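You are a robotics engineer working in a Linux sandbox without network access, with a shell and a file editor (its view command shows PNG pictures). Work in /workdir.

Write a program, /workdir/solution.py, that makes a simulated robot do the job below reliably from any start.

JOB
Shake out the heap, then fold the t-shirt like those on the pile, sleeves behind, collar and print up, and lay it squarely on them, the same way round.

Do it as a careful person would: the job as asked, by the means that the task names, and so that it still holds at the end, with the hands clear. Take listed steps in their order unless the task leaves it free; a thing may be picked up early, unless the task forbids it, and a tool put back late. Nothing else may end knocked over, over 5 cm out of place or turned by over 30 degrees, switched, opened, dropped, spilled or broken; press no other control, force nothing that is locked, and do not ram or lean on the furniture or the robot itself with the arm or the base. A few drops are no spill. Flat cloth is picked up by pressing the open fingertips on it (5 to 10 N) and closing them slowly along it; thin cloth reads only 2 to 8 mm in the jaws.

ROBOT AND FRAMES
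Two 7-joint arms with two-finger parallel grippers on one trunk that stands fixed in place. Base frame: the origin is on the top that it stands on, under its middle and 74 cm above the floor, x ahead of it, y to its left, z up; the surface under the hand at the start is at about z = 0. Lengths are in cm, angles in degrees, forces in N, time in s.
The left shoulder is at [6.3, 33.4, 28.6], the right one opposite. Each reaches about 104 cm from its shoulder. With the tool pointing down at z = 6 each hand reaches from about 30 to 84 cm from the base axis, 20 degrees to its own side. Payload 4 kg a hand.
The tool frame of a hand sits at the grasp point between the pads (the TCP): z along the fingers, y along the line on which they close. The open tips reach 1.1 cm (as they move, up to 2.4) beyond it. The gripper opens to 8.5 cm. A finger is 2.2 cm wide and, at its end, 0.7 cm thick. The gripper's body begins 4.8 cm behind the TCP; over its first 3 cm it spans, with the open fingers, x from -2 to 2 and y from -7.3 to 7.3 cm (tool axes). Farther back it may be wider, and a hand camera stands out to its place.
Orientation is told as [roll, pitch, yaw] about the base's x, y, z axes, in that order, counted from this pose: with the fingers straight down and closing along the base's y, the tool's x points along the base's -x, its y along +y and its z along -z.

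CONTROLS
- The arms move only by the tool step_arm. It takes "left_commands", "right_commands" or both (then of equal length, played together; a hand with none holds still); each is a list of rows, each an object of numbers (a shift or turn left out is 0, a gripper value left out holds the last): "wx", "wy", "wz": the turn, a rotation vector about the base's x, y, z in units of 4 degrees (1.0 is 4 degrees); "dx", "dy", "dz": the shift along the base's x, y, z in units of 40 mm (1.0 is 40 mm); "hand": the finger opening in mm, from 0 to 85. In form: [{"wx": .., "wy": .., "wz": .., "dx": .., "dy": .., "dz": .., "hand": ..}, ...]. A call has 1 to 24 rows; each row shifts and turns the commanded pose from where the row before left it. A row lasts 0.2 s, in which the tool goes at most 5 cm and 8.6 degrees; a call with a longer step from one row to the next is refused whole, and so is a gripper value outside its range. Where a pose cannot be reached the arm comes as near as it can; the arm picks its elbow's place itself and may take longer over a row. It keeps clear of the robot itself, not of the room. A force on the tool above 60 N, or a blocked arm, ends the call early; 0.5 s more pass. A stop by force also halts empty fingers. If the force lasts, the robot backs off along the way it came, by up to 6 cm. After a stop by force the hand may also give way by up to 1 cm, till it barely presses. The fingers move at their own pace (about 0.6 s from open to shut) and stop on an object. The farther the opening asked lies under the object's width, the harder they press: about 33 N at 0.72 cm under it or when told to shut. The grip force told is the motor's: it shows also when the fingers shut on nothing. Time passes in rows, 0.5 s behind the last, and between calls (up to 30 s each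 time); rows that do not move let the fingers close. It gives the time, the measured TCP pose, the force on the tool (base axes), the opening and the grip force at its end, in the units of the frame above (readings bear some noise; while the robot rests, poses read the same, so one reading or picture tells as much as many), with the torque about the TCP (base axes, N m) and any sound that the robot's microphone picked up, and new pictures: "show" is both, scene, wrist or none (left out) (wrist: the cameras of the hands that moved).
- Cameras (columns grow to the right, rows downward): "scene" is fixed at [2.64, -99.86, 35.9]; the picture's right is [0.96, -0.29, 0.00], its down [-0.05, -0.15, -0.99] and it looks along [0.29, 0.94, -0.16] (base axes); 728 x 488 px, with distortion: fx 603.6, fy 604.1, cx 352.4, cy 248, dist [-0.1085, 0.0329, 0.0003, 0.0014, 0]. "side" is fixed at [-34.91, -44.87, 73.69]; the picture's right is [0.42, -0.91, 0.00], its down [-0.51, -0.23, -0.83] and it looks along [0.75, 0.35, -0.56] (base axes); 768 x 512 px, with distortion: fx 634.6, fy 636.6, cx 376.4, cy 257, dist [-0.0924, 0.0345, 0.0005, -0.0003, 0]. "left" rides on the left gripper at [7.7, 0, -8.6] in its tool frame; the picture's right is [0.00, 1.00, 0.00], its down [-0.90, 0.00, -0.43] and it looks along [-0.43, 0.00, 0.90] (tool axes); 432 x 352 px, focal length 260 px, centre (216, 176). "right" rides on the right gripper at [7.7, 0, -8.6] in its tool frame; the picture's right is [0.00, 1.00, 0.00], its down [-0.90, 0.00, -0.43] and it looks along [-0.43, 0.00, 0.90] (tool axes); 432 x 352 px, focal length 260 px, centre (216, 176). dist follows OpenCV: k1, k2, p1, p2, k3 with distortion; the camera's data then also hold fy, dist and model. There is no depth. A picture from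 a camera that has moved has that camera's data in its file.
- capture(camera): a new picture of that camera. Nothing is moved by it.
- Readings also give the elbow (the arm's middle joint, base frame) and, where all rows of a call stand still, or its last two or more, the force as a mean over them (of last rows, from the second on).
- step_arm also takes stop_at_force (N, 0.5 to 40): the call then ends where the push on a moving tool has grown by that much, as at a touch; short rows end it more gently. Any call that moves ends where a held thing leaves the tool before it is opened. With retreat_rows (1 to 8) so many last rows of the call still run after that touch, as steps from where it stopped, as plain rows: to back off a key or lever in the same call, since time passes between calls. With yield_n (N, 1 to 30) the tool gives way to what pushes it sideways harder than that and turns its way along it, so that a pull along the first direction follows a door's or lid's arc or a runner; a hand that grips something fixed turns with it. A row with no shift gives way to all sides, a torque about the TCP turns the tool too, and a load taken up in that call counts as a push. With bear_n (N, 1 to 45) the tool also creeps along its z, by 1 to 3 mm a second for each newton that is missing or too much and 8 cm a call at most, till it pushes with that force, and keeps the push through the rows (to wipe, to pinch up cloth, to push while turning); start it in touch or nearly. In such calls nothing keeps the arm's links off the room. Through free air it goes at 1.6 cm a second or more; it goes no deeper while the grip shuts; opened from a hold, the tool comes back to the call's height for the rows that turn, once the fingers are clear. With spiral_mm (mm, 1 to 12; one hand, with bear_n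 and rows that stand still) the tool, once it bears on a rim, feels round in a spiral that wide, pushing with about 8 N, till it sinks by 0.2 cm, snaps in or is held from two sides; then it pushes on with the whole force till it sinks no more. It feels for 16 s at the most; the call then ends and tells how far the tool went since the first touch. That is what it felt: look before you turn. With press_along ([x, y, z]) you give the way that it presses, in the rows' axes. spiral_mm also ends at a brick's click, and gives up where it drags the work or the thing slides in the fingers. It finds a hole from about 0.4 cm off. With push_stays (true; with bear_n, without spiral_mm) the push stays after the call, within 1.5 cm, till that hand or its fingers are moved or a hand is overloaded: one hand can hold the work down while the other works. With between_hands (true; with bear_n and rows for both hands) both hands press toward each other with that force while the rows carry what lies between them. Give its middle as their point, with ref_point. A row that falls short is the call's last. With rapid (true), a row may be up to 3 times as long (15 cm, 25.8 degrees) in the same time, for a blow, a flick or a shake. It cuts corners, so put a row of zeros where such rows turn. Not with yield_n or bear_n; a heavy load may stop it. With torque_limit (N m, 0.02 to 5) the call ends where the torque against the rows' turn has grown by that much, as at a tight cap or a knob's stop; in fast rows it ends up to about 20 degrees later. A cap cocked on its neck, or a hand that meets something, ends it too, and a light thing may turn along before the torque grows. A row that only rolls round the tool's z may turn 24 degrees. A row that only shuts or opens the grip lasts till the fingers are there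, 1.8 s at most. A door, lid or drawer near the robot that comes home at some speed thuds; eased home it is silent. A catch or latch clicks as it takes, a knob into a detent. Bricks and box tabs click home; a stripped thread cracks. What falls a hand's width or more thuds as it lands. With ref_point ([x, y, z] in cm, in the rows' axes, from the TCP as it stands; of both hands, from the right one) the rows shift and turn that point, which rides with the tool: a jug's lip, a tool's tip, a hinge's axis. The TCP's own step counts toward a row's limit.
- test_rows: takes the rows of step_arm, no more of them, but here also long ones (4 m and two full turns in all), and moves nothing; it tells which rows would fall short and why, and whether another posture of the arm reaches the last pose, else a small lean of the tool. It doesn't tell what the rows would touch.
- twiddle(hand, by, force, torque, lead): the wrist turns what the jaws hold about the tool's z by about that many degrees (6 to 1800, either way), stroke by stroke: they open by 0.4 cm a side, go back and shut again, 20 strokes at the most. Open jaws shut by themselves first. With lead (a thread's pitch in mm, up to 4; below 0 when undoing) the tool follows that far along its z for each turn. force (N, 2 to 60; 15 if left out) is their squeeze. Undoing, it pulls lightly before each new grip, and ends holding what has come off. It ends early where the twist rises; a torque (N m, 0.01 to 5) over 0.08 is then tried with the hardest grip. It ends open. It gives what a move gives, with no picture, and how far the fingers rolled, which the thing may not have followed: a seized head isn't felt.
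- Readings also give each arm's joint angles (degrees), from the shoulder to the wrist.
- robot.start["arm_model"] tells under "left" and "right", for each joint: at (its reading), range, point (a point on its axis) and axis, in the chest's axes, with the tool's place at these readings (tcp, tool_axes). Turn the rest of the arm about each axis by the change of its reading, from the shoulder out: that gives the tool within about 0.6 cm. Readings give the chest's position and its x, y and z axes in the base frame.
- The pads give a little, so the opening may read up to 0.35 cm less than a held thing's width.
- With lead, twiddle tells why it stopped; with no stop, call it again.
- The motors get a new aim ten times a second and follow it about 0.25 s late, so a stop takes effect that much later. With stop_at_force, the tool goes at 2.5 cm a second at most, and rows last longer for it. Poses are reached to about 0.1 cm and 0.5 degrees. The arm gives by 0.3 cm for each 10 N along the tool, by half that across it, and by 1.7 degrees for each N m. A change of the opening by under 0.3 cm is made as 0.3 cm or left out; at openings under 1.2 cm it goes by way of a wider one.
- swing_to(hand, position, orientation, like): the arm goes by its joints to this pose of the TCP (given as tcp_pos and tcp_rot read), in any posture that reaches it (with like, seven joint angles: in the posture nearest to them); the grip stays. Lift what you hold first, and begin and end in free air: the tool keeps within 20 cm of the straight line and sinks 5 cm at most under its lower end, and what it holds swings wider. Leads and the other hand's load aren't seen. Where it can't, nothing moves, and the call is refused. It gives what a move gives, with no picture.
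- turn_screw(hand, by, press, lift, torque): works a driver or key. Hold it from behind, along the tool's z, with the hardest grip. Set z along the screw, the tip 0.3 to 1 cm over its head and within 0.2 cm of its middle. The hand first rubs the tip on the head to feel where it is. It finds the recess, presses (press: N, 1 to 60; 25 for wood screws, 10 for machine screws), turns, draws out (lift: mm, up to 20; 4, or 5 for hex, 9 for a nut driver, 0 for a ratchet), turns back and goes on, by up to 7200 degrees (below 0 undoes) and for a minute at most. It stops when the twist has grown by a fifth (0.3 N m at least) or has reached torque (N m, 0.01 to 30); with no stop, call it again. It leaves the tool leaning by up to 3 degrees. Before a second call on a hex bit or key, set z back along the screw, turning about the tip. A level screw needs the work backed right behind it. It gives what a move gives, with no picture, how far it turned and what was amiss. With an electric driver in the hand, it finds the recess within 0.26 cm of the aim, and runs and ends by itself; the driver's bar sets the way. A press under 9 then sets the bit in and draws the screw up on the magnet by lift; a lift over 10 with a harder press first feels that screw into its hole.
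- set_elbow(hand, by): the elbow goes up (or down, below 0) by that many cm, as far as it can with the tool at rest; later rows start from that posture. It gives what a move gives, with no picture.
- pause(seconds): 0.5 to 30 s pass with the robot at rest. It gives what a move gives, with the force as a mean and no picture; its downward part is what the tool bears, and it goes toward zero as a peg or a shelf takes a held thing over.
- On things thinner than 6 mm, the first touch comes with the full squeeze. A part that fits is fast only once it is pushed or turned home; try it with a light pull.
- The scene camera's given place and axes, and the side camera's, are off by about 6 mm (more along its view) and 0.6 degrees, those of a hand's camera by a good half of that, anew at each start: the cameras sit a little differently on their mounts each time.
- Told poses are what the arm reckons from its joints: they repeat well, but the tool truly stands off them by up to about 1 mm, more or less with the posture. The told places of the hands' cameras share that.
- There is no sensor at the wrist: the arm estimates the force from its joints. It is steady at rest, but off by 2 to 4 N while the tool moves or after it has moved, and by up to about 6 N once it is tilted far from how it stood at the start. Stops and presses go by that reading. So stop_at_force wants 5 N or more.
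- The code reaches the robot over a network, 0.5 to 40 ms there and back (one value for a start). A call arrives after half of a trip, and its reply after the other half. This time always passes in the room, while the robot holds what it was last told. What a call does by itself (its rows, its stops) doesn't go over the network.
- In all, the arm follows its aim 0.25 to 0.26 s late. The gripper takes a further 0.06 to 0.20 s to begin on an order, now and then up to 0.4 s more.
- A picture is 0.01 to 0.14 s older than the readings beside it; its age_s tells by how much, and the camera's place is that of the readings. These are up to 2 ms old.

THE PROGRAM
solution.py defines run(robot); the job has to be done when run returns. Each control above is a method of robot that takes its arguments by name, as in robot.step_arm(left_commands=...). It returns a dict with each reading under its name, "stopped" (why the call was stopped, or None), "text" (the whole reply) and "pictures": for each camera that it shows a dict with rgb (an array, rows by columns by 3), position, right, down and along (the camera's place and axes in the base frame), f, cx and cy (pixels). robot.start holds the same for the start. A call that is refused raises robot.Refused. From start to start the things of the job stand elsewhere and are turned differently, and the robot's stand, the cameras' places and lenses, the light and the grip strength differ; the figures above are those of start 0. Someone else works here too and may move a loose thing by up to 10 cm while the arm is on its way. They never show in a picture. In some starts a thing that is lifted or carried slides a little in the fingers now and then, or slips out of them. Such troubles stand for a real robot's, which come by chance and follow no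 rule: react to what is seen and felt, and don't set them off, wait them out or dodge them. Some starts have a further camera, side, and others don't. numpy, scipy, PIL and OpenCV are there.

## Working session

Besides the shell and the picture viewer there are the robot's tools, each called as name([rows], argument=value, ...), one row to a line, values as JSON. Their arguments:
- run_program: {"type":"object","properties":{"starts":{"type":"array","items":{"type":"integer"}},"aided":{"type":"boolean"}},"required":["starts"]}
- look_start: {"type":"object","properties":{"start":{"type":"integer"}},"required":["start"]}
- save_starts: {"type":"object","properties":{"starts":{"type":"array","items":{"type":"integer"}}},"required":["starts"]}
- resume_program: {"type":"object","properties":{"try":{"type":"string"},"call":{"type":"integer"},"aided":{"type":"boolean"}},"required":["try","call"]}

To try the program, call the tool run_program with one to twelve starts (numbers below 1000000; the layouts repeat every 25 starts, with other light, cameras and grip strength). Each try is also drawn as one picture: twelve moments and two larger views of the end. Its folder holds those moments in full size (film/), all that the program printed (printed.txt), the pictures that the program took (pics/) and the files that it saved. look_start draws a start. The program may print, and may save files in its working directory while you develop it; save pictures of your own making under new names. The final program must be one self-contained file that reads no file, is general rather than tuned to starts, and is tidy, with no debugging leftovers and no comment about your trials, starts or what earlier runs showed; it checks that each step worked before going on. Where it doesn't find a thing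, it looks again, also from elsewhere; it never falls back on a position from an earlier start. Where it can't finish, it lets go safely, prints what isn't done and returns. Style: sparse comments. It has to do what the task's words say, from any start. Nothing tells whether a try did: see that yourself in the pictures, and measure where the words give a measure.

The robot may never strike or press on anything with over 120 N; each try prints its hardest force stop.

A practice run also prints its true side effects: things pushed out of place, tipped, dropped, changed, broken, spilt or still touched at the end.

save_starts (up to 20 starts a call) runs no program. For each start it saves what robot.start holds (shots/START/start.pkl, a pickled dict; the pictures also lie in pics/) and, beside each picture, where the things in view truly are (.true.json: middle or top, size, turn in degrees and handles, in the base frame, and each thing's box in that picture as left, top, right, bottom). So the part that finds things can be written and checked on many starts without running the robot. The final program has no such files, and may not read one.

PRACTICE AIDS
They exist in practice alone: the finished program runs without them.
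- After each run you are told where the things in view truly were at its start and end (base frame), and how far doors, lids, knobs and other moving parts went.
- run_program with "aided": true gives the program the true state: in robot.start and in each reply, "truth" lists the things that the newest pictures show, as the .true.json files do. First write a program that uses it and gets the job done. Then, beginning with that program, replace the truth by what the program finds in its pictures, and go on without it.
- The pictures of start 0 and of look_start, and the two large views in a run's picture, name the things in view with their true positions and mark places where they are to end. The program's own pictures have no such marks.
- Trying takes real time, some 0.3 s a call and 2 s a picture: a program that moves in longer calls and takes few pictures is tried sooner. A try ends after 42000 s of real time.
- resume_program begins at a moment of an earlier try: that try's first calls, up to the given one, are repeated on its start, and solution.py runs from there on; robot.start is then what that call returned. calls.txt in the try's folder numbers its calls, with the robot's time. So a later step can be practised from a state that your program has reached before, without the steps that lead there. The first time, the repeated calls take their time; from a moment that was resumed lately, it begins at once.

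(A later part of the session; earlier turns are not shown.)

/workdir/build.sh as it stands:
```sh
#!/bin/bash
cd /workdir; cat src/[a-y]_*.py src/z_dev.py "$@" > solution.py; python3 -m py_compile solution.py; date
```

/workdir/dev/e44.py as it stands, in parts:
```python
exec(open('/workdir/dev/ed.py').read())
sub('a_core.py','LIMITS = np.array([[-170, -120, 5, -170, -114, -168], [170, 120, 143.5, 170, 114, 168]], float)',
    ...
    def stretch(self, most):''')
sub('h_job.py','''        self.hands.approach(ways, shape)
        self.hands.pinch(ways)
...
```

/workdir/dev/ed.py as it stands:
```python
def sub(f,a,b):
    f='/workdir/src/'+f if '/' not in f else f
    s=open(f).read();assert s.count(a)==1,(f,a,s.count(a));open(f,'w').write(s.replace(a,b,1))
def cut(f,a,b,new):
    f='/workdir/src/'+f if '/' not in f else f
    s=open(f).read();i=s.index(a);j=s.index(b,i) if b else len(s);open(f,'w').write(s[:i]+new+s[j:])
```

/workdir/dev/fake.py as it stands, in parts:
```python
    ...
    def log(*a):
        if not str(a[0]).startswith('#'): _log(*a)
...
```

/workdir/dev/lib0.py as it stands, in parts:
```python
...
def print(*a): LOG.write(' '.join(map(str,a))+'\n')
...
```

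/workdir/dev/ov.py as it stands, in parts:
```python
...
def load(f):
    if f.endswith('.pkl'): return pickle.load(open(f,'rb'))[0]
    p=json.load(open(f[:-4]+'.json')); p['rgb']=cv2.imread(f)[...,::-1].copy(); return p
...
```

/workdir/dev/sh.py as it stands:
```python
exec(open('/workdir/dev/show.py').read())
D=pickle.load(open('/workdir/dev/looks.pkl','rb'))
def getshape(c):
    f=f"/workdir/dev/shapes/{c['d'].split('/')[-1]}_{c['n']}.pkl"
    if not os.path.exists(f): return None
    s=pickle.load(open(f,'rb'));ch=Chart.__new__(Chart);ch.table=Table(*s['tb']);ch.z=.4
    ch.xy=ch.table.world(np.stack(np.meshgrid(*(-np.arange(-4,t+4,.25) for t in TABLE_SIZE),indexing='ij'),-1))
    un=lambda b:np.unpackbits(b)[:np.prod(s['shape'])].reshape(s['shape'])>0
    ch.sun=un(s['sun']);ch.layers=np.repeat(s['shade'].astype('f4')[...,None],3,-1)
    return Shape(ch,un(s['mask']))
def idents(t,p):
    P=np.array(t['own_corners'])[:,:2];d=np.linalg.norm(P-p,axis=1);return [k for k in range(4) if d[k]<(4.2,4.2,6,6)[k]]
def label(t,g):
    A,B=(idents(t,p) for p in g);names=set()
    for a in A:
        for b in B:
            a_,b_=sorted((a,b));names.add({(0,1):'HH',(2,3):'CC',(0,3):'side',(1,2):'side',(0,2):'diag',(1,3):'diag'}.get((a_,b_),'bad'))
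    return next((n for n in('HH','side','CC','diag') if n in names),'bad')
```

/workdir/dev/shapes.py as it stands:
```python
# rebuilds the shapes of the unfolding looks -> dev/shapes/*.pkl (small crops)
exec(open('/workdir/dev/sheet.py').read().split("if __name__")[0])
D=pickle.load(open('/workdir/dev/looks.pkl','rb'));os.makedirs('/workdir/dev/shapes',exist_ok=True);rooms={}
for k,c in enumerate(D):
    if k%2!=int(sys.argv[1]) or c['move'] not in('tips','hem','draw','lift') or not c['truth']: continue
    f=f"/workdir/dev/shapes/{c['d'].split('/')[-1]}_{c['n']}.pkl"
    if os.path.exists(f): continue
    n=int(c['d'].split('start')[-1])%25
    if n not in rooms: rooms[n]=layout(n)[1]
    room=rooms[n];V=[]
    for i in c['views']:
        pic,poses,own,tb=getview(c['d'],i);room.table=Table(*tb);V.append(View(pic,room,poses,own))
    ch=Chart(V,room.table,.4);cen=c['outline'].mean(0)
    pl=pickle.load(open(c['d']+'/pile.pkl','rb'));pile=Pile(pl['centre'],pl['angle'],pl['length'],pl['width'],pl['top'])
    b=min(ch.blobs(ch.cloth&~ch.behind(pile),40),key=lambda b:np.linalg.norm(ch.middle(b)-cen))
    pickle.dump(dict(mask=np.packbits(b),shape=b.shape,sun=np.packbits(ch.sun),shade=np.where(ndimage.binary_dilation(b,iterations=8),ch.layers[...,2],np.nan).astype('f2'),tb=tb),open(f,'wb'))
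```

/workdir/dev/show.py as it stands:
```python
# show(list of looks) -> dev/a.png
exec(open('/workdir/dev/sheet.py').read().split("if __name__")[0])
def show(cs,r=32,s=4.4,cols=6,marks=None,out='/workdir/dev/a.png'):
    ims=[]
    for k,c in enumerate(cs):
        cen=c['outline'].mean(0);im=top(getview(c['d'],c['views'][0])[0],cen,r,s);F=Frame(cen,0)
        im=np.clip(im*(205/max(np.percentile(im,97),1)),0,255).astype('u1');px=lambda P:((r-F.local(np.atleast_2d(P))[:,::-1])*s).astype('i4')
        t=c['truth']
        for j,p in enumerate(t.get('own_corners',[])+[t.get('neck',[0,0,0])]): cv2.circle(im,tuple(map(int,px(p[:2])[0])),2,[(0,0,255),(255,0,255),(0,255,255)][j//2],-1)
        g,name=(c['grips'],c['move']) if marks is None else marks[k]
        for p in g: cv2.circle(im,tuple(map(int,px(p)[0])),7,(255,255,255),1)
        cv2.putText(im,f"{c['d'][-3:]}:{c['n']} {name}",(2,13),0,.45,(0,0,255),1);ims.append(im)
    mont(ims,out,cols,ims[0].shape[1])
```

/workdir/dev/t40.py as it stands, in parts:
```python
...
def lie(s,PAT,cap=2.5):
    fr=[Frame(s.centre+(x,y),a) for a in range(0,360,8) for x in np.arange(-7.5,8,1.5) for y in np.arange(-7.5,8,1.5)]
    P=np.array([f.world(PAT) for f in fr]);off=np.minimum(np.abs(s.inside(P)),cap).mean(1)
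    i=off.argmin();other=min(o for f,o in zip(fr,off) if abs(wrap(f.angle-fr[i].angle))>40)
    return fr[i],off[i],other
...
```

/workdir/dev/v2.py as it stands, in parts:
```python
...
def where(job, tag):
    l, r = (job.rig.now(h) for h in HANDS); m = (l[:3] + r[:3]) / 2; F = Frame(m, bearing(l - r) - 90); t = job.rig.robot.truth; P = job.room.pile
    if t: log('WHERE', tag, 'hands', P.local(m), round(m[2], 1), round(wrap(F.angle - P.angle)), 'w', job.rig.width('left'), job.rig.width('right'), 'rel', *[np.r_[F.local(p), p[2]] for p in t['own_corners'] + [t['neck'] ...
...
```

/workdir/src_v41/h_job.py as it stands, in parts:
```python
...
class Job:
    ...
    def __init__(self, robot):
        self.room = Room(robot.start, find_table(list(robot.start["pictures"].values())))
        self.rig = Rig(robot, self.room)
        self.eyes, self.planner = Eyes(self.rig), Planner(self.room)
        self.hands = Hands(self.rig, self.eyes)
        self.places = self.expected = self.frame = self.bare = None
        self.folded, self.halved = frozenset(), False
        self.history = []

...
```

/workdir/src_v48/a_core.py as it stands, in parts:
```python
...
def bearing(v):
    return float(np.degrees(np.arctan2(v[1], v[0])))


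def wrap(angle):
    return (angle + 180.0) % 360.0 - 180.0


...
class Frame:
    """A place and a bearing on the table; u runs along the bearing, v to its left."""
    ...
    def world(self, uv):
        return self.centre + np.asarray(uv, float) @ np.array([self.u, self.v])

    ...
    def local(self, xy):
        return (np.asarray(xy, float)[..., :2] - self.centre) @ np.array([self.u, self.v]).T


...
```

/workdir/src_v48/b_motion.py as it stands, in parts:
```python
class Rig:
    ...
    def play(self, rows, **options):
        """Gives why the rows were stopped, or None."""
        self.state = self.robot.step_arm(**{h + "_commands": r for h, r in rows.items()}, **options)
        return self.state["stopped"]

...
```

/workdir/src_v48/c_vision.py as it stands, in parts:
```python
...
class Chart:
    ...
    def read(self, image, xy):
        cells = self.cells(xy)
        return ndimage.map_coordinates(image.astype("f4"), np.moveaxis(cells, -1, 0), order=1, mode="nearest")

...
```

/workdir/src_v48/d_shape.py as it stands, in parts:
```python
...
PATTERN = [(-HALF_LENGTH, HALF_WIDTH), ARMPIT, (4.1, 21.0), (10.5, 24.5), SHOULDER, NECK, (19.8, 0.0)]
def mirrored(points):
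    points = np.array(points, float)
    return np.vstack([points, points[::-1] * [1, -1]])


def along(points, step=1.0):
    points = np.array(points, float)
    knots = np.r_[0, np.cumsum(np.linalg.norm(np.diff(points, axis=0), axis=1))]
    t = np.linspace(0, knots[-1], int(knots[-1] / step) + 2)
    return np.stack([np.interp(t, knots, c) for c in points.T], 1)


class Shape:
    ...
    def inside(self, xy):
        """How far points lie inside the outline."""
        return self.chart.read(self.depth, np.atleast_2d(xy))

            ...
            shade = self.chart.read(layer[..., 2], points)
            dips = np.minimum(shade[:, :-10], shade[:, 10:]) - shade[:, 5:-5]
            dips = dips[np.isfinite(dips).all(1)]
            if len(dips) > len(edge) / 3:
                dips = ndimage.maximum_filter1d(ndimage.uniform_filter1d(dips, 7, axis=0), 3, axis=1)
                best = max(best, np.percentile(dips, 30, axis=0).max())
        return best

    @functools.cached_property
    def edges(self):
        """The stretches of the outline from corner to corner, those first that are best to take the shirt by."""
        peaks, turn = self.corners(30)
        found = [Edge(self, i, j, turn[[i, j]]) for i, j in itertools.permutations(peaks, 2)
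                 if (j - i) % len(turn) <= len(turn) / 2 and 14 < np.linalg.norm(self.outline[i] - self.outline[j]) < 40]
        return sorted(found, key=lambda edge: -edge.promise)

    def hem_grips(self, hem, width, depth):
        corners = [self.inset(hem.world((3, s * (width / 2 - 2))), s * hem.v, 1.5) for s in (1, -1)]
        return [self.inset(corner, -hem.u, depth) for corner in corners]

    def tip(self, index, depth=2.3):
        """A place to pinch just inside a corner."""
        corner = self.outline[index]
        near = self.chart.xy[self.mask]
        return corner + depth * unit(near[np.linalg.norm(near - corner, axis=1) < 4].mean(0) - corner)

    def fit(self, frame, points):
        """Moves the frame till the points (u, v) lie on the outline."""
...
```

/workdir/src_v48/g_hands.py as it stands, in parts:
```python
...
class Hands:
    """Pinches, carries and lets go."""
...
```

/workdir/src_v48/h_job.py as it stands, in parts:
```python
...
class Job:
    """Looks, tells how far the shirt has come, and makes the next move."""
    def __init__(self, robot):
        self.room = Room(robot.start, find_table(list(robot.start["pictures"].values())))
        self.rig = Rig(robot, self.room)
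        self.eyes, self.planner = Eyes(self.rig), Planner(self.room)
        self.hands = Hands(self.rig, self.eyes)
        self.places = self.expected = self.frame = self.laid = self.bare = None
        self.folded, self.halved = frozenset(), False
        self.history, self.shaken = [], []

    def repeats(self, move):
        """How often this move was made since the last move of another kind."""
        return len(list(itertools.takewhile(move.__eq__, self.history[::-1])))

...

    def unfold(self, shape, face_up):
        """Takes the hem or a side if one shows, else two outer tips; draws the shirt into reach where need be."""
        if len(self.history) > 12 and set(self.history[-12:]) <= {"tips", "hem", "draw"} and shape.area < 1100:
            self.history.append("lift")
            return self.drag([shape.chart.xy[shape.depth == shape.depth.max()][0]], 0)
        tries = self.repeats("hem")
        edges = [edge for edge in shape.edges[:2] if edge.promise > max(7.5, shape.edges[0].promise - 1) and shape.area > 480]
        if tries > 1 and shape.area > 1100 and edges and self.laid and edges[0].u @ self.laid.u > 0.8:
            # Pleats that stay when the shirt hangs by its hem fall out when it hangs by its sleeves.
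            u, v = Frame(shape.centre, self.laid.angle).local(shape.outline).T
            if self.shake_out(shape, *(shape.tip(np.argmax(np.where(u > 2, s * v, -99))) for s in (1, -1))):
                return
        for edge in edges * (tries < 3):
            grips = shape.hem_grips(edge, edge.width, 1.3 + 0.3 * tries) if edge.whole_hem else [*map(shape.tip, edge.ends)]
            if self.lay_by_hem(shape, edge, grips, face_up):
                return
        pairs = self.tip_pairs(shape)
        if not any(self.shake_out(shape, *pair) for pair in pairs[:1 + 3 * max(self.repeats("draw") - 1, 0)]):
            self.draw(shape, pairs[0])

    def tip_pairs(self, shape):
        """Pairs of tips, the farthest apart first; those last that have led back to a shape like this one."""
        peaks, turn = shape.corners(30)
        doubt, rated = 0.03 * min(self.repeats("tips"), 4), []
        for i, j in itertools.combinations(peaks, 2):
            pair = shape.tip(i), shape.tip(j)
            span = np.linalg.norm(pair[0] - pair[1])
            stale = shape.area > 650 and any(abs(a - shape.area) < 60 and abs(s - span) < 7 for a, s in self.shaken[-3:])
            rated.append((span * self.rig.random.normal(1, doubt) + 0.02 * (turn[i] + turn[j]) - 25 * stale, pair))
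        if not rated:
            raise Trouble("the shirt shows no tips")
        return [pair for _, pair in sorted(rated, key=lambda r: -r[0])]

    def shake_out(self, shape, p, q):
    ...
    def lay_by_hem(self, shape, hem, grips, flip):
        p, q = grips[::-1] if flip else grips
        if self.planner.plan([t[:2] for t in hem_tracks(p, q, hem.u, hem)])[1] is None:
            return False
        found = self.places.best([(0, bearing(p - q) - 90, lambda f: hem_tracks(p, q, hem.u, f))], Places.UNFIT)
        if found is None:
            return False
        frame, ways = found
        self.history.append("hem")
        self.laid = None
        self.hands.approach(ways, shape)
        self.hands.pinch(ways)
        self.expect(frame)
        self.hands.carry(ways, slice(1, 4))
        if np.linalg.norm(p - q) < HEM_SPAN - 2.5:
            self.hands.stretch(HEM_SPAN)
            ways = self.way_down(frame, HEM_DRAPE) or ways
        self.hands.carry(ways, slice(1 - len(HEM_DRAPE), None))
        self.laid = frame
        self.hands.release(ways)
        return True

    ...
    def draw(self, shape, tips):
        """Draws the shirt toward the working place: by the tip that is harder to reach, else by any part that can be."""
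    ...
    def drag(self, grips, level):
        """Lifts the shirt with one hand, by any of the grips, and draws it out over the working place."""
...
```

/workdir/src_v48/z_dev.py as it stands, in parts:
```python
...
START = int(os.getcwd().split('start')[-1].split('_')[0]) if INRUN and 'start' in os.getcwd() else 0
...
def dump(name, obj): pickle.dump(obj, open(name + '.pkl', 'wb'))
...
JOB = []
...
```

```bash
cd /workdir && export OPENBLAS_NUM_THREADS=1; (python3 dev/shapes.py 0 & python3 dev/shapes.py 1; wait); cat > dev/t42.py <<'E'
__name__='x';exec(open('/workdir/dev/t40.py').read())
PAT=along(np.vstack([mirrored(PATTERN),PATTERN[:1]]),1.5);R=[]
for k,c in enumerate(D):
    if k%2!=int(sys.argv[1]) or c['area']<700 or c['spread']: continue
    s=getshape(c)
    if s is None: continue
    t=c['truth'];C=np.array(t['own_corners'])[:,:2];true=bearing(np.array(t['neck'][:2])-C[:2].mean(0));f,m,o=lie(s,PAT)
    E=[]
    for e in s.edges[:4]:
        try: g=s.hem_grips(e,e.width,1.3) if e.whole_hem else [*map(s.tip,e.ends)]
        except Trouble: continue
        E.append(dict(p=e.promise,w=e.width,whole=e.whole_hem,agree=e.u@f.u,lab=label(t,g),span=np.linalg.norm(g[0]-g[1])))
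    u,v=f.local(s.outline).T;cu={}
    for lo,bias in((2,0),(-3,0),(-3,.3),(0,.3),(0,.6),(-6,.6)):
        g=[s.tip(np.argmax(np.where(u>lo,k*v+bias*u,-99))) for k in(1,-1)];cu[lo,bias]=(label(t,g),np.linalg.norm(g[0]-g[1]))
    R.append(dict(id=c['d'][-12:]+':'+str(c['n']),area=c['area'],prev=c['prev'],err=abs(wrap(f.angle-true)),m=m,margin=o-m,E=E,cu=cu,move=c['move'],togo=c['togo']))
pickle.dump(R,open(f'dev/t42_{sys.argv[1]}.pkl','wb'))
E
(python3 dev/t42.py 0 & python3 dev/t42.py 1; wait); cat > dev/t43.py <<'E'
import pickle,numpy as np,collections
R=sum((pickle.load(open(f'dev/t42_{i}.pkl','rb')) for i in(0,1)),[])
for lo,hi in((700,850),(850,950),(950,1100),(1100,1600)):
    r=[x for x in R if lo<=x['area']<hi];print(lo,hi,len(r),'angle ok',sum(x['err']<30 for x in r),{k:sum(x['cu'][k][0]=='CC' for x in r) for k in r[0]['cu']})
    G=collections.Counter()
    for x in r:
        e=x['E'][0] if x['E'] else None
        if e: G[('aftertips' if x['prev']=='tips' else 'other','whole' if e['whole'] else 'part','wide' if e['span']>=28 else 'narrow','agree' if e['agree']>.8 else 'no',e['lab']=='HH','CC' if x['cu'][0,.3][0]=='CC' else '-')]+=1
    for k,v in sorted(G.items()): print('    ',*k,v)
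E
python3 dev/t43.py
```

```text
700 850 75 angle ok 33 {(2, 0): 17, (-3, 0): 17, (-3, 0.3): 20, (0, 0.3): 18, (0, 0.6): 18, (-6, 0.6): 20}
     aftertips part narrow agree False - 2
     aftertips part narrow agree True - 9
     aftertips part narrow agree True CC 1
     aftertips part narrow no False - 5
     aftertips part narrow no False CC 2
     aftertips part narrow no True - 10
     aftertips part wide agree False - 2
     aftertips part wide no False - 4
     aftertips part wide no False CC 7
     aftertips whole narrow agree False - 2
     aftertips whole narrow agree False CC 1
     aftertips whole narrow agree True - 9
     aftertips whole narrow no False - 2
     aftertips whole narrow no False CC 2
     aftertips whole narrow no True - 3
     aftertips whole wide agree True CC 1
     aftertips whole wide no False - 1
     aftertips whole wide no False CC 1
     other part narrow agree True - 2
     other part narrow no False - 2
     other part narrow no False CC 2
     other part narrow no True - 3
     other part wide agree False - 1
     other part wide no False CC 1
850 950 60 angle ok 54 {(2, 0): 49, (-3, 0): 51, (-3, 0.3): 50, (0, 0.3): 50, (0, 0.6): 49, (-6, 0.6): 49}
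     aftertips part narrow agree False - 2
     aftertips part narrow no False CC 5
     aftertips part narrow no True - 1
     aftertips part wide no False CC 8
     aftertips whole narrow agree True - 3
     aftertips whole narrow agree True CC 5
     aftertips whole narrow no False - 1
     aftertips whole wide agree True - 1
     aftertips whole wide agree True CC 29
     aftertips whole wide no True - 1
     other part narrow agree True CC 1
     other part narrow no False - 1
     other whole narrow agree True CC 1
     other whole wide agree True CC 1
950 1100 91 angle ok 87 {(2, 0): 67, (-3, 0): 67, (-3, 0.3): 70, (0, 0.3): 70, (0, 0.6): 68, (-6, 0.6): 68}
     aftertips part narrow agree False - 1
     aftertips part narrow agree True - 3
     aftertips part narrow agree True CC 1
     aftertips part narrow no False - 2
     aftertips part narrow no False CC 3
     aftertips part narrow no True - 1
     aftertips part wide no False CC 10
     aftertips whole narrow agree False - 1
     aftertips whole narrow agree True - 1
     aftertips whole narrow agree True CC 2
     aftertips whole wide agree True CC 47
     other part narrow agree False - 1
     other part narrow agree False CC 1
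     other part narrow no False - 2
     other part narrow no False CC 2
     other part wide no False CC 1
     other whole narrow agree False - 2
     other whole narrow agree False CC 1
     other whole narrow agree True CC 2
     other whole narrow no False - 1
     other whole wide agree False - 6
1100 1600 87 angle ok 83 {(2, 0): 74, (-3, 0): 73, (-3, 0.3): 73, (0, 0.3): 73, (0, 0.6): 68, (-6, 0.6): 68}
     aftertips part narrow agree True - 1
     aftertips part narrow no True - 1
     aftertips part wide no False CC 2
     aftertips whole narrow agree True - 3
     aftertips whole narrow agree True CC 1
     aftertips whole wide agree True - 1
     aftertips whole wide agree True CC 6
     other part narrow agree False CC 4
     other part narrow agree True - 1
     other part narrow agree True CC 8
     other part narrow no False - 1
     other part narrow no False CC 4
     other part narrow no True - 1
     other part wide no False CC 7
     other whole narrow agree False - 1
     other whole narrow agree False CC 1
     other whole narrow agree True - 2
     other whole narrow agree True CC 31
     other whole narrow no True - 2
     other whole wide agree True CC 7
     other whole wide no False CC 2
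```

```bash
cd /workdir && python3 dev/tile.py 48 19 8 5 851:19,20,e0,e1,e2 852:8,9,e0,e1,e2 855:15,e0 858:9,e0,e1 862:16,f0 869:20,e0,e1; grep -h HALVED runs/048_*/log.txt | cut -c1-150
```

```text
HALVED (array([ 49.6, -13.8]), 332.7) box (array([ 49.5, -14.1]), 333) [22.2 19.8 92.6] [-2.9  0.9]
HALVED (array([41.5,  2. ]), 293.7) box (array([42.1,  2. ]), 300) [22.3 17.1 87.5] [-3.2  1.6]
HALVED (array([42.5,  3.5]), 427.2) box (array([42.5,  3.4]), 426) [22.9 16.5 96.7] [-2.3  0.4]
HALVED (array([43.3,  4.5]), 425.9) box (array([43.1,  4. ]), 425) [21.8 15.6 98.5] [-2.1  0.1]
HALVED (array([30.1, 11. ]), 443.9) box (array([30.1, 11.1]), 444) [21.8 17.7 96. ] [-3.4 -0.2]
HALVED (array([27.6, 13.6]), 110.1) box (array([27.5, 13.5]), 109) [22.2 18.1 97.4] [-2.8 -0.6]
HALVED (array([43.4, -4.3]), 300.0) box (array([43.3, -4. ]), 301) [21.3 16.7 97.7] [-2.6 -0.1]
HALVED (array([ 49.6, -20.5]), 324.7) box (array([ 49.8, -20.7]), 325) [22.8 18.7 97.5] [-3.1  0.2]
HALVED (array([46.5, -0. ]), 298.3) box (array([46.4,  0.1]), 298) [22.2 16.  96.9] [-2.6  0.5]
HALVED (array([35.3, 23.8]), 107.3) box (array([35.3, 23.7]), 108) [22.3 16.5 96.9] [-2.7 -0.5]
HALVED (array([32.4, 14.7]), 110.6) box (array([32.1, 14.6]), 111) [22.2 17.4 95.4] [-2.9 -0.1]
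HALVED (array([39.5, -1.6]), 303.5) box (array([39.9, -1.5]), 302) [23.7 19.  90.6] [-2.3  0.1]
HALVED (array([27.2, 16.5]), 103.0) box (array([26.3, 16.7]), 105) [22.4 20.5 87.9] [-3.5 -1.5]
HALVED (array([27.5, 16.6]), 101.1) box (array([26.7, 16.9]), 102) [22.1 20.3 88.7] [-3.7 -1.4]
HALVED (array([27.8, 16.7]), 101.0) box (array([27.1, 17. ]), 101) [21.7 20.4 89. ] [-3.9 -1.5]
HALVED (array([39.9, -2.9]), 301.8) box (array([39.8, -3.2]), 303) [23.1 17.  95.9] [-2.7  0.1]
HALVED (array([43.5, -0.5]), 298.5) box (array([43.4, -0.3]), 299) [22.3 17.  96.2] [-2.3 -0.1]
HALVED (array([54. , 13.6]), 370.7) box (array([53.8, 13.6]), 373) [22.1 18.4 91. ] [-2.5 -1.1]
```

View /workdir/dev/a.png

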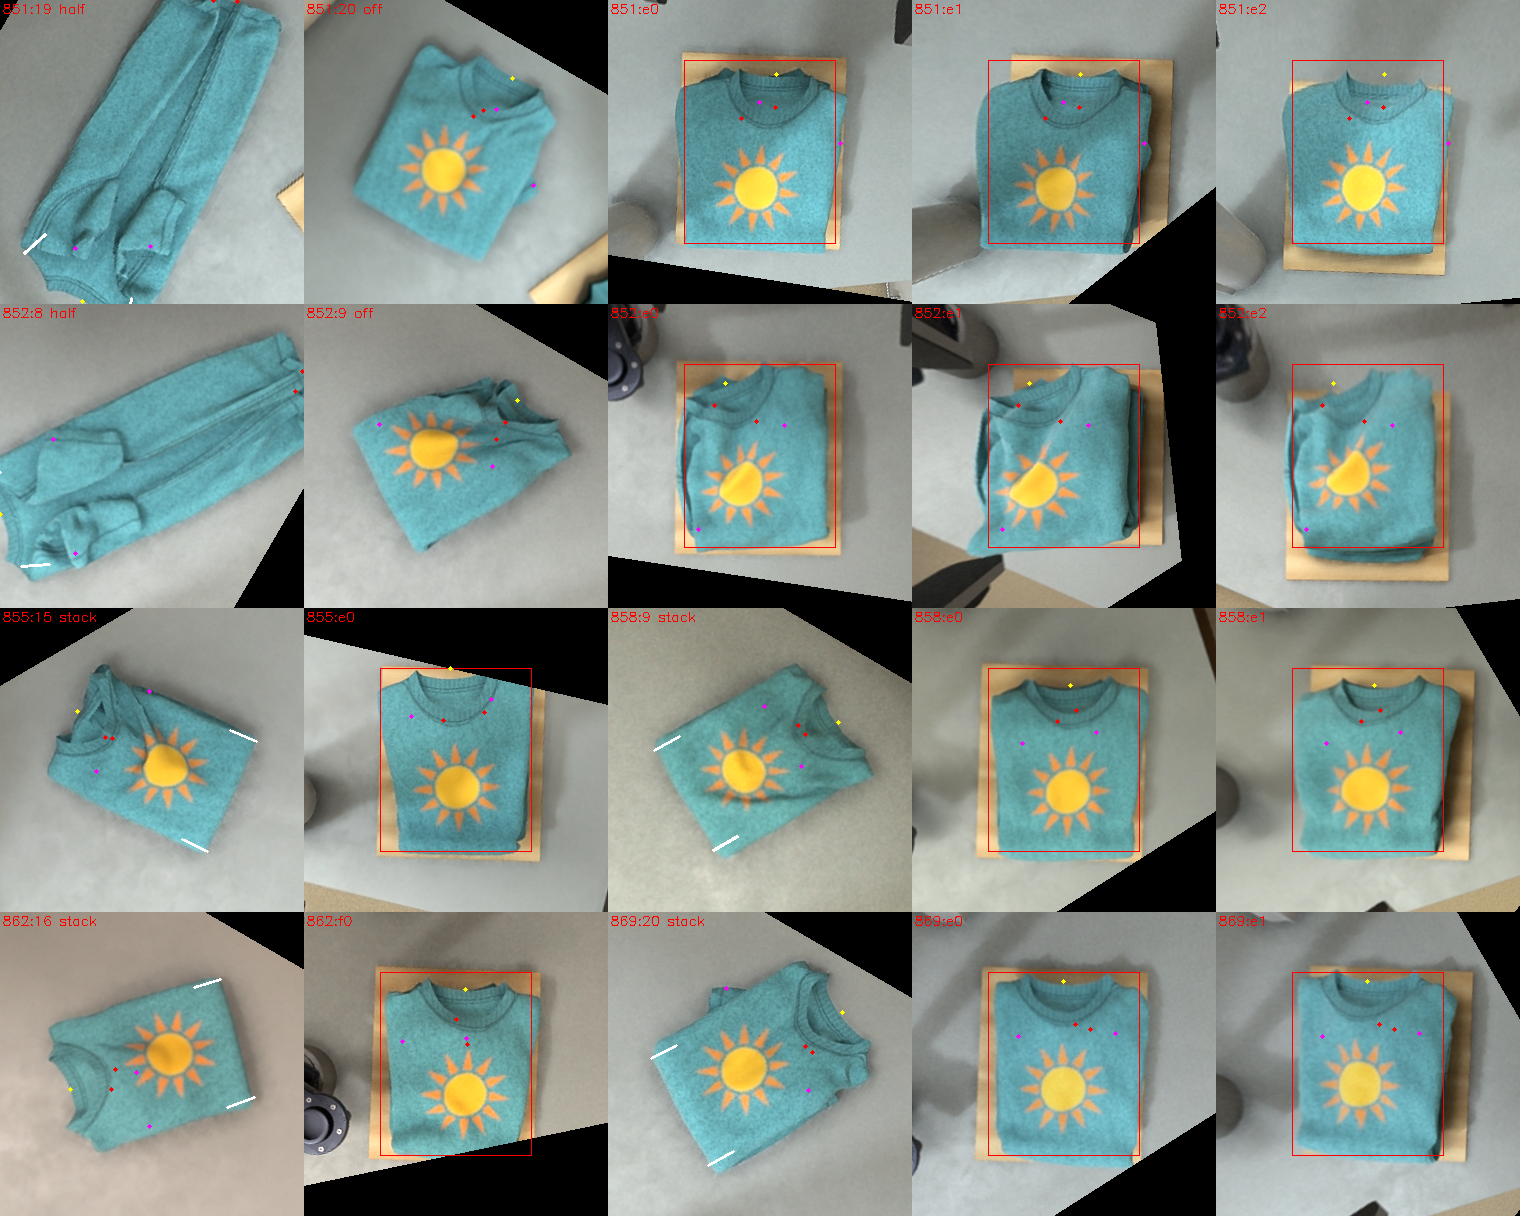

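```bash
cd /workdir && python3 - <<'E'
exec(open('dev/ed.py').read())
sub('d_shape.py','''    def hem_grips(self, hem, width, depth):''','''    @functools.cached_property
    def lie(self):
        """The frame in which the pattern of a flat shirt agrees best with the outline; u points at the collar."""
        shifts, pattern = np.arange(-7.5, 8, 1.5), along([*mirrored(PATTERN), PATTERN[0]], 1.5)
        frames = [Frame(self.centre + xy, angle) for angle in range(0, 360, 8) for xy in itertools.product(shifts, shifts)]
        return frames[np.abs(self.inside([f.world(pattern) for f in frames])).clip(0, 2.5).mean(1).argmin()]

    def cuff_grips(self):
        u, v = self.lie.local(self.outline).T
        return [self.tip(np.argmax(np.where(u > -3, s * v + 0.3 * u, -99))) for s in (1, -1)]

    def hem_grips(self, hem, width, depth):''')
cut('h_job.py','    def unfold(self, shape, face_up):','    def tip_pairs(self, shape):','''    def unfold(self, shape, face_up):
        """Lays the shirt down anew: by a clean hem, else by the cuffs, an edge or two tips; draws it into reach where need be."""
        tries, shakes, wide = self.repeats("hem"), self.repeats("tips"), shape.area > 850
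        edges = [e for e in shape.edges[:2] if e.promise > max(7.5, shape.edges[0].promise - 1) and shape.area > 480 and tries < 3]
        hems = [e for e in edges if sum([shakes > 0, e.u @ shape.lie.u > 0.8, e.whole_hem and e.width > 31 and tries < 2]) > 1]

        def lay(edge):
            grips = shape.hem_grips(edge, edge.width, 1.3 + 0.3 * tries) if edge.whole_hem else [*map(shape.tip, edge.ends)]
            return self.lay_by_hem(shape, edge, grips, face_up)

        if wide and any(map(lay, hems)):
            return
        if len(self.history) > 12 and set(self.history[-12:]) <= {"tips", "hem", "draw"}:
            self.history.append("lift")
            return self.drag([shape.chart.xy[shape.depth == shape.depth.max()][0]], 0)
        pairs = [shape.cuff_grips()] * (wide and shakes < 2)
        if any(self.shake_out(shape, *pair) for pair in pairs) or any(map(lay, edges)):
            return
        pairs += self.tip_pairs(shape)
        if not any(self.shake_out(shape, *pair) for pair in pairs[:1 + 3 * max(self.repeats("draw") - 1, 0)]):
            self.draw(shape, pairs[0])

''')
sub('h_job.py','self.places = self.expected = self.frame = self.laid = self.bare = None','self.places = self.expected = self.frame = self.bare = None')
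sub('h_job.py','        self.laid = None\n','')
sub('h_job.py','        self.laid = frame\n','')
E
grep -n "laid" src/*.py; grep -n -A12 "S\[\]\|SPREAD \[\] " runs/048_start860/log.txt | grep -v "^[0-9]*-#" | cut -c1-200 | head -20; grep -v "^#" runs/048_start874/log.txt | sed -n '/LOOK 9/,/LOOK 11/p' | cut -c1-250
```

```text
82:SPREAD [] [ 39.6 -10.3] 137 misfit 0.31 missing 0.8 beyond 1.1 hem -1.3..-1.0 sides [[-0.3, -0.1, 0.1], [-0.1, -0.0, 0.4]]
87-MOVE side 1 {'r': ([44.4, -33.7, 2.7, 136.7], [52.0, -25.6, 3.3]), 'l': ([17.7, -13.0, 2.7, 316.7], [27.9, -2.1, 3.3])}
--
203:SPREAD [] [42.7 -8.8] 207 misfit 0.25 missing 1.0 beyond 1.1 hem -0.7..-0.3 sides [[-0.8, -0.2, -0.1], [-1.0, -0.3, 0.2]]
209-MOVE draw {'r': ([42.1, -32.9, 2.7, 219.0], [33.6, -22.5, 3.5])}
--
506:SPREAD [] [41.2 -9.2] 130 misfit 0.21 missing 0.8 beyond 0.6 hem -2.2..-1.3 sides [[-0.5, 0.1, 0.4], [-0.4, -0.1, 0.1]]
512-MOVE side 1 {'r': ([42.1, -32.4, 2.7, 130.1], [51.3, -24.6, 3.3]), 'l': ([19.2, -9.5, 2.7, 310.1], [30.6, 0.1, 3.3])}
LOOK 9 area 750 sun 0 at [40.  12.3] views 1 edges [(8.8, 15, False)] open 0.5 top 3.2
SPREAD [-1, 1] [39.8 12.1] 188 misfit 0.30 missing 0.8 beyond 0.5 hem -0.3..0.5 sides [[-0.7, 0.1, 0.4], [-0.8, 0.3, 1.3]]
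TROUBLE no room for the arms < turn_over<fold_collar<fold
LOOK 10 area 708 sun 0 at [40.  12.1] views 1 edges [(8.6, 15, False)] open 0.5 top 3.2
SPREAD [-1, 1] [40.3 12.1] 188 misfit 0.28 missing 1.1 beyond 0.3 hem -1.5..-0.6 sides [[-0.9, 0.0, 0.2], [-1.1, -0.0, 0.9]]
MOVE half {'r': ([21.9, 3.0, 2.7, 657.7], [63.0, 8.6, 4.5]), 'l': ([20.7, 15.6, 2.7, 437.7], [60.8, 21.1, 4.5])}
LOOK 11 area 371 sun 32 at [53.2 13.2] views 1 edges [(4.4, 21, False), (2.9, 28, False)] open 0.26 top 5.8
```

```bash
cd /workdir && cat > dev/v5.py <<'E'
MOST_MOVES = 26
FORCE = {k: ('drop', 'strip', 'halved', 'off')[i % 4] for i, k in enumerate(range(875, 900))}.get(START)
FORCED = []
_spread, _hbox, _neat, _chk, _step2 = Job.spread, Job.halved_box, Job.is_neat, Hands.check, Job.step
def _f_spread(j, s):
    r = _spread(j, s)
    if r and not FORCED and len(r.folded) == {'flap': 1, 'strip': 2}.get(FORCE): FORCED.append(1); log('FORCED', FORCE); return None
    return r
def _f_box(j, s):
    r = _hbox(j, s)
    if r and not FORCED and FORCE == 'halved': FORCED.append(1); log('FORCED', FORCE); return None
    return r
def _f_check(h, hands, *a):
    if FORCE == 'drop' and not FORCED and JOB[0].history[-1] == 'stack' and not a:
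        FORCED.append(1); log('FORCED', FORCE); h.rig.play({'left': [{'hand': 30}]}); h.rig.play({'left': [{'dz': .5}, {'hand': 0}]})
    return _chk(h, hands, *a)
def _f_step(j, *a):
    r = _step2(j, *a)
    return r or bool((FORCED or 'off' in j.history) and j.history[-1] == 'side 1')
Job.spread, Job.halved_box, Hands.check, Job.step = _f_spread, _f_box, _f_check, _f_step
Job.is_neat = lambda j, *a: _neat(j, *a) and (FORCE != 'off' or 'off' in j.history)
E
./build.sh dev/v5.py; export OPENBLAS_NUM_THREADS=1; (python3 dev/fake.py 875 > dev/fk/875.txt 2>&1 & python3 dev/fake.py 878 > dev/fk/878.txt 2>&1; wait); tail -n 2 dev/fk/875.txt dev/fk/878.txt | cut -c1-250; grep -h TROUBLE dev/fk/87[58].txt
cat > dev/t44.py <<'E'
exec(open('/workdir/dev/sh.py').read())
import collections
G=collections.Counter()
for k,c in enumerate(D):
    if k%2!=int(sys.argv[1]) or c['area']<480 or c['spread']: continue
    s=getshape(c)
    if s is None: continue
    j=Job.__new__(Job);j.history=[c['prev']];j.shaken=[];j.rig=type('R',(),dict(random=np.random.default_rng(0)));got=[]
    j.lay_by_hem=lambda s,e,g,f:got.append(('hem',g)) or True;j.shake_out=lambda s,p,q:got.append(('tips',[p,q])) or True
    try: j.unfold(s,False)
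    except Trouble: continue
    first=not any((e['move'] or '').startswith(('side','hem')) for e in D if e['d']==c['d'] and e['n']<c['n'])
    G['first' if first else 'later','wide' if s.area>850 else 'small',got[0][0],label(c['truth'],got[0][1])]+=1
pickle.dump(G,open(f'dev/t44_{sys.argv[1]}.pkl','wb'))
E
(python3 dev/t44.py 0 & python3 dev/t44.py 1; wait); python3 -c "
import pickle
G=pickle.load(open('dev/t44_0.pkl','rb'))+pickle.load(open('dev/t44_1.pkl','rb'))
for k,v in sorted(G.items()): print(*k,v)"
```

```text
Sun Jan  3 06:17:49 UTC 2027
==> dev/fk/875.txt <==
            ~~~~~~~~~~~~~~~~~~~~~^~~~~~~~~~~~~~~~~~~~~~~
TypeError: can't multiply sequence by non-int of type 'numpy.bool'

==> dev/fk/878.txt <==
            ~~~~~~~~~~~~~~~~~~~~~^~~~~~~~~~~~~~~~~~~~~~~
TypeError: can't multiply sequence by non-int of type 'numpy.bool'Traceback (most recent call last):
  File "/workdir/dev/t44.py", line 10, in <module>
    try: j.unfold(s,False)
         ~~~~~~~~^^^^^^^^^
  File "/workdir/src/h_job.py", line 241, in unfold
    pairs = [shape.cuff_grips()] * (wide and shakes < 2)
            ~~~~~~~~~~~~~~~~~~~~~^~~~~~~~~~~~~~~~~~~~~~~
TypeError: can't multiply sequence by non-int of type 'numpy.bool'
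Traceback (most recent call last):
  File "/workdir/dev/t44.py", line 10, in <module>
    try: j.unfold(s,False)
         ~~~~~~~~^^^^^^^^^
  File "/workdir/src/h_job.py", line 241, in unfold
    pairs = [shape.cuff_grips()] * (wide and shakes < 2)
            ~~~~~~~~~~~~~~~~~~~~~^~~~~~~~~~~~~~~~~~~~~~~
TypeError: can't multiply sequence by non-int of type 'numpy.bool'
Traceback (most recent call last):
  File "<string>", line 3, in <module>
    G=pickle.load(open('dev/t44_0.pkl','rb'))+pickle.load(open('dev/t44_1.pkl','rb'))
                  ~~~~^^^^^^^^^^^^^^^^^^^^^^
FileNotFoundError: [Errno 2] No such file or directory: 'dev/t44_0.pkl'
```

```bash
cd /workdir && python3 - <<'E'
exec(open('dev/ed.py').read())
sub('h_job.py','pairs = [shape.cuff_grips()] * (wide and shakes < 2)','pairs = [shape.cuff_grips()] if wide and shakes < 2 else []')
E
./build.sh dev/v5.py; export OPENBLAS_NUM_THREADS=1; (python3 dev/fake.py 875 > dev/fk/875.txt 2>&1 & python3 dev/fake.py 878 > dev/fk/878.txt 2>&1; wait); tail -n 2 dev/fk/875.txt dev/fk/878.txt | cut -c1-250; grep -h TROUBLE dev/fk/87[58].txt
(python3 dev/t44.py 0 & python3 dev/t44.py 1; wait); python3 -c "
import pickle
G=pickle.load(open('dev/t44_0.pkl','rb'))+pickle.load(open('dev/t44_1.pkl','rb'))
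for k,v in sorted(G.items()): print(*k,v)"
```

```text
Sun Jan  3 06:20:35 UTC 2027
==> dev/fk/875.txt <==
HISTORY ['tips', 'hem', 'side 1', 'side -1', 'half', 'stack']
875 169s

==> dev/fk/878.txt <==
HISTORY ['draw', 'tips', 'hem', 'side 1', 'side -1', 'half', 'stack', 'off', 'tips', 'hem', 'side 1']
878 163s
first small hem HH 3
first small hem diag 1
first small hem side 13
first small tips CC 5
first wide hem HH 76
first wide tips CC 5
first wide tips HH 2
later small hem HH 52
later small hem bad 27
later small hem diag 2
later small hem side 30
later small tips bad 29
later small tips diag 5
later small tips side 1
later wide hem HH 32
later wide hem bad 10
later wide tips CC 92
later wide tips bad 14
later wide tips diag 5
later wide tips side 1/workdir/src/h_job.py:150: DeprecationWarning: NotImplemented should not be used in a boolean context
  return len(list(itertools.takewhile(move.__eq__, self.history[::-1])))
/workdir/src/h_job.py:150: DeprecationWarning: NotImplemented should not be used in a boolean context
  return len(list(itertools.takewhile(move.__eq__, self.history[::-1])))
```

run_program(starts=[875,876,877,878,883,884,885,886,887,892,893,898], aided=true)

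```text
start 875: the program ran to its end; ended at 629 s after 272 calls; force stops 0; side effects: none; picture: runs/049_start875/film.png
truly, at the start (base frame, cm): rumpled teal t-shirt middle [24.1, -11.3, 3.2], its own corners (two of the hem, then the upper outer ends) [[16.2, -11.8, 0.1], [23.4, -10.9, 0.1], [29.1, -21.1, 0.1], [18.5, -3.6, 0.1]], the middle of its top edge [32.5, -13.5, 0.5], 21% lying open; folded teal t-shirt middle [15.7, -56.9, 3.6], turned -79.0 degrees; folded teal t-shirt middle [15.7, -56.0, 1.5], turned -82.0 degrees
truly, at the end (base frame, cm): rumpled teal t-shirt middle [35.5, -9.8, 0.6], its own corners (two of the hem, then the upper outer ends) [[35.5, 15.7, 0.2], [49.4, 7.4, 1.5], [37.9, -24.1, 1.9], [21.1, -11.4, 0.1]], the middle of its top edge [27.9, -28.3, 0.2], 71% lying open; folded teal t-shirt middle [15.7, -56.9, 3.6], turned -79.0 degrees; folded teal t-shirt middle [15.7, -56.0, 1.5], turned -82.0 degrees; shirt board middle [15.4, -56.6, 0.3], turned -80.0 degrees

start 876: the program ran to its end; ended at 688 s after 313 calls; force stops 0; side effects: none; picture: runs/049_start876/film.png
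truly, at the start (base frame, cm): rumpled teal t-shirt middle [1.0, -16.6, 3.2], its own corners (two of the hem, then the upper outer ends) [[-3.3, -23.3, 0.1], [0.3, -17.0, 0.1], [11.9, -18.4, 0.1], [-8.5, -16.5, 0.1]], the middle of its top edge [7.8, -11.1, 0.5], 20% lying open; folded teal t-shirt middle [28.1, -40.4, 3.6], turned -51.0 degrees; folded teal t-shirt middle [28.1, -40.7, 1.5], turned -54.0 degrees; shirt board middle [27.7, -40.3, 0.3], turned -52.0 degrees
truly, at the end (base frame, cm): rumpled teal t-shirt middle [39.2, -1.2, 0.6], its own corners (two of the hem, then the upper outer ends) [[64.2, -7.4, 0.2], [51.2, -20.8, 1.6], [25.6, 1.0, 1.1], [41.5, 15.1, 0.7]], the middle of its top edge [24.4, 11.9, 0.2], 72% lying open; folded teal t-shirt middle [28.1, -40.4, 3.6], turned -51.0 degrees; folded teal t-shirt middle [28.1, -40.7, 1.5], turned -54.0 degrees; shirt board middle [27.7, -40.3, 0.3], turned -52.0 degrees

start 877: the program ran to its end; ended at 472 s after 215 calls; force stops 0; side effects: none; picture: runs/049_start877/film.png
truly, at the start (base frame, cm): rumpled teal t-shirt middle [13.8, 12.1, 3.2], its own corners (two of the hem, then the upper outer ends) [[9.0, 18.5, 0.1], [13.7, 12.9, 0.1], [8.3, 2.6, 0.1], [17.2, 21.0, 0.1]], the middle of its top edge [16.6, 3.9, 0.5], 21% lying open
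truly, at the end (base frame, cm): rumpled teal t-shirt middle [37.6, 17.2, 0.8], its own corners (two of the hem, then the upper outer ends) [[58.3, 1.8, 0.9], [43.9, -3.6, 1.3], [27.7, 23.0, 1.1], [47.2, 31.6, 0.8]], the middle of its top edge [26.2, 33.0, 0.2], 70% lying open

start 878: the program ran to its end; ended at 1347 s after 615 calls; force stops 0; side effects: none; picture: runs/049_start878/film.png
truly, at the start (base frame, cm): rumpled teal t-shirt middle [16.1, 8.4, 3.2], its own corners (two of the hem, then the upper outer ends) [[10.7, 14.2, 0.1], [16.0, 9.1, 0.1], [11.6, -1.7, 0.1], [18.6, 17.5, 0.1]], the middle of its top edge [19.7, 0.4, 0.5], 20% lying open
truly, at the end (base frame, cm): rumpled teal t-shirt middle [48.0, 5.2, 1.2], its own corners (two of the hem, then the upper outer ends) [[52.6, -6.3, 1.0], [41.1, -9.0, 0.2], [52.3, -2.7, 0.1], [43.0, 27.6, 0.5]], the middle of its top edge [55.7, 7.5, 0.2], 50% lying open
Not done: the shirt is not folded and on the pile.

start 883: the program ran to its end; ended at 914 s after 416 calls; force stops 0; side effects: none; picture: runs/049_start883/film.png
truly, at the start (base frame, cm): rumpled teal t-shirt middle [17.0, 12.9, 3.2], its own corners (two of the hem, then the upper outer ends) [[11.0, 18.1, 0.1], [16.7, 13.6, 0.1], [13.7, 2.4, 0.1], [18.4, 22.3, 0.1]], the middle of its top edge [21.4, 5.4, 0.5], 20% lying open
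truly, at the end (base frame, cm): rumpled teal t-shirt middle [30.0, 5.8, 0.7], its own corners (two of the hem, then the upper outer ends) [[11.3, 20.9, 2.4], [25.5, 23.9, 1.6], [42.5, -2.3, 1.1], [16.4, -6.5, 0.1]], the middle of its top edge [39.5, -11.5, 0.2], 66% lying open

start 884: the program ran to its end; ended at 460 s after 203 calls; force stops 0; side effects: none; picture: runs/049_start884/film.png
truly, at the start (base frame, cm): rumpled teal t-shirt middle [17.0, 12.8, 3.2], its own corners (two of the hem, then the upper outer ends) [[10.4, 17.2, 0.1], [16.7, 13.5, 0.1], [15.0, 1.9, 0.1], [17.2, 22.3, 0.1]], the middle of its top edge [22.3, 5.9, 0.5], 21% lying open
truly, at the end (base frame, cm): rumpled teal t-shirt middle [41.3, 13.3, 0.6], its own corners (two of the hem, then the upper outer ends) [[63.9, 0.3, 0.2], [49.2, -7.6, 1.5], [27.8, 18.5, 1.0], [49.4, 29.7, 0.6]], the middle of its top edge [29.1, 29.1, 0.2], 73% lying open

start 885: the program ran to its end; ended at 406 s after 184 calls; force stops 0; side effects: none; picture: runs/049_start885/film.png
truly, at the start (base frame, cm): rumpled teal t-shirt middle [2.1, -14.9, 3.2], its own corners (two of the hem, then the upper outer ends) [[-4.2, -19.7, 0.1], [1.4, -15.0, 0.1], [11.8, -20.3, 0.1], [-6.7, -11.6, 0.1]], the middle of its top edge [10.4, -12.1, 0.5], 21% lying open; folded teal t-shirt middle [26.5, -41.4, 3.6], turned -37.0 degrees; folded teal t-shirt middle [26.0, -40.9, 1.5], turned -40.0 degrees; shirt board middle [26.1, -41.5, 0.3], turned -39.0 degrees
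truly, at the end (base frame, cm): rumpled teal t-shirt middle [40.4, -6.5, 0.6], its own corners (two of the hem, then the upper outer ends) [[65.9, -13.5, 0.3], [52.2, -25.1, 2.0], [25.9, -4.5, 2.1], [44.7, 9.8, 0.8]], the middle of its top edge [24.7, 5.2, 0.2], 72% lying open; folded teal t-shirt middle [28.8, -40.0, 3.6], turned -38.0 degrees; folded teal t-shirt middle [28.3, -39.5, 1.5], turned -41.0 degrees; shirt board middle [28.2, -40.2, 0.3], turned -40.0 degrees

start 886: the program ran to its end; ended at 723 s after 321 calls; force stops 0; side effects: none; picture: runs/049_start886/film.png
truly, at the start (base frame, cm): rumpled teal t-shirt middle [26.0, -4.4, 3.2], its own corners (two of the hem, then the upper outer ends) [[18.2, -2.8, 0.1], [25.5, -3.9, 0.1], [28.3, -15.2, 0.1], [22.6, 4.5, 0.1]], the middle of its top edge [33.6, -8.7, 0.5], 21% lying open; folded teal t-shirt middle [14.2, -54.8, 3.6], turned -73.0 degrees; folded teal t-shirt middle [14.1, -54.1, 1.5], turned -76.0 degrees; shirt board middle [13.9, -54.6, 0.3], turned -74.0 degrees
truly, at the end (base frame, cm): rumpled teal t-shirt middle [37.5, -3.0, 0.6], its own corners (two of the hem, then the upper outer ends) [[36.2, 22.4, 0.2], [52.5, 13.5, 2.5], [38.2, -12.6, 1.9], [21.2, -4.5, 0.1]], the middle of its top edge [31.2, -22.0, 0.2], 72% lying open

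start 887: the program ran to its end; ended at 833 s after 381 calls; force stops 0; side effects: none; picture: runs/049_start887/film.png
truly, at the start (base frame, cm): rumpled teal t-shirt middle [12.7, 14.4, 3.2], its own corners (two of the hem, then the upper outer ends) [[5.3, 17.2, 0.1], [12.3, 15.0, 0.1], [13.3, 3.3, 0.1], [10.8, 23.6, 0.1]], the middle of its top edge [19.5, 8.9, 0.5], 20% lying open
truly, at the end (base frame, cm): rumpled teal t-shirt middle [30.1, 6.2, 0.7], its own corners (two of the hem, then the upper outer ends) [[11.4, 24.3, 1.5], [25.9, 27.3, 1.5], [42.6, -3.5, 2.1], [15.5, -8.1, 0.1]], the middle of its top edge [38.8, -12.2, 0.2], 71% lying open

start 892: the program ran to its end; ended at 606 s after 246 calls; force stops 0; side effects: none; picture: runs/049_start892/film.png
truly, at the start (base frame, cm): rumpled teal t-shirt middle [19.7, -21.1, 3.2], its own corners (two of the hem, then the upper outer ends) [[13.8, -26.4, 0.1], [19.0, -21.3, 0.1], [29.7, -25.9, 0.1], [10.7, -18.5, 0.1]], the middle of its top edge [27.8, -17.8, 0.5], 21% lying open; folded teal t-shirt middle [42.3, -55.2, 3.6], turned -69.0 degrees; folded teal t-shirt middle [41.6, -54.7, 1.5], turned -72.0 degrees; shirt board middle [42.0, -55.0, 0.3], turned -70.0 degrees
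truly, at the end (base frame, cm): rumpled teal t-shirt middle [37.1, -15.0, 0.6], its own corners (two of the hem, then the upper outer ends) [[37.9, 10.0, 1.6], [47.2, 1.2, 1.1], [38.6, -28.7, 1.6], [13.4, -14.7, 0.2]], the middle of its top edge [30.6, -33.8, 0.2], 71% lying open; folded teal t-shirt middle [42.3, -55.4, 3.6], turned -69.0 degrees; folded teal t-shirt middle [41.5, -54.9, 1.5], turned -72.0 degrees; shirt board middle [42.0, -55.1, 0.3], turned -70.0 degrees

start 893: the program ran to its end; ended at 474 s after 212 calls; force stops 0; side effects: none; picture: runs/049_start893/film.png
truly, at the start (base frame, cm): rumpled teal t-shirt middle [22.3, 16.2, 3.2], its own corners (two of the hem, then the upper outer ends) [[15.9, 20.9, 0.1], [22.0, 16.9, 0.1], [19.8, 5.5, 0.1], [23.0, 25.7, 0.1]], the middle of its top edge [27.3, 9.1, 0.5], 21% lying open
truly, at the end (base frame, cm): rumpled teal t-shirt middle [41.4, 14.3, 0.6], its own corners (two of the hem, then the upper outer ends) [[64.0, 0.6, 0.3], [48.5, -5.7, 2.5], [29.8, 21.0, 2.1], [49.3, 30.6, 0.1]], the middle of its top edge [29.5, 29.5, 0.2], 72% lying open

start 898: the program ran to its end; ended at 794 s after 364 calls; force stops 0; side effects: none; picture: runs/049_start898/film.png
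truly, at the start (base frame, cm): rumpled teal t-shirt middle [25.3, -8.7, 3.2], its own corners (two of the hem, then the upper outer ends) [[17.5, -7.4, 0.1], [24.7, -8.2, 0.1], [28.0, -19.4, 0.1], [21.6, 0.1, 0.1]], the middle of its top edge [33.0, -12.7, 0.5], 21% lying open; folded teal t-shirt middle [18.1, -55.8, 3.6], turned -100.0 degrees; folded teal t-shirt middle [18.0, -55.9, 1.5], turned -103.0 degrees; shirt board middle [17.9, -55.4, 0.3], turned -101.0 degrees
truly, at the end (base frame, cm): rumpled teal t-shirt middle [39.0, 10.7, 0.7], its own corners (two of the hem, then the upper outer ends) [[60.2, -2.8, 1.0], [46.6, -9.1, 1.8], [26.0, 15.7, 1.9], [50.9, 26.8, 0.4]], the middle of its top edge [26.9, 26.7, 0.2], 71% lying open
```

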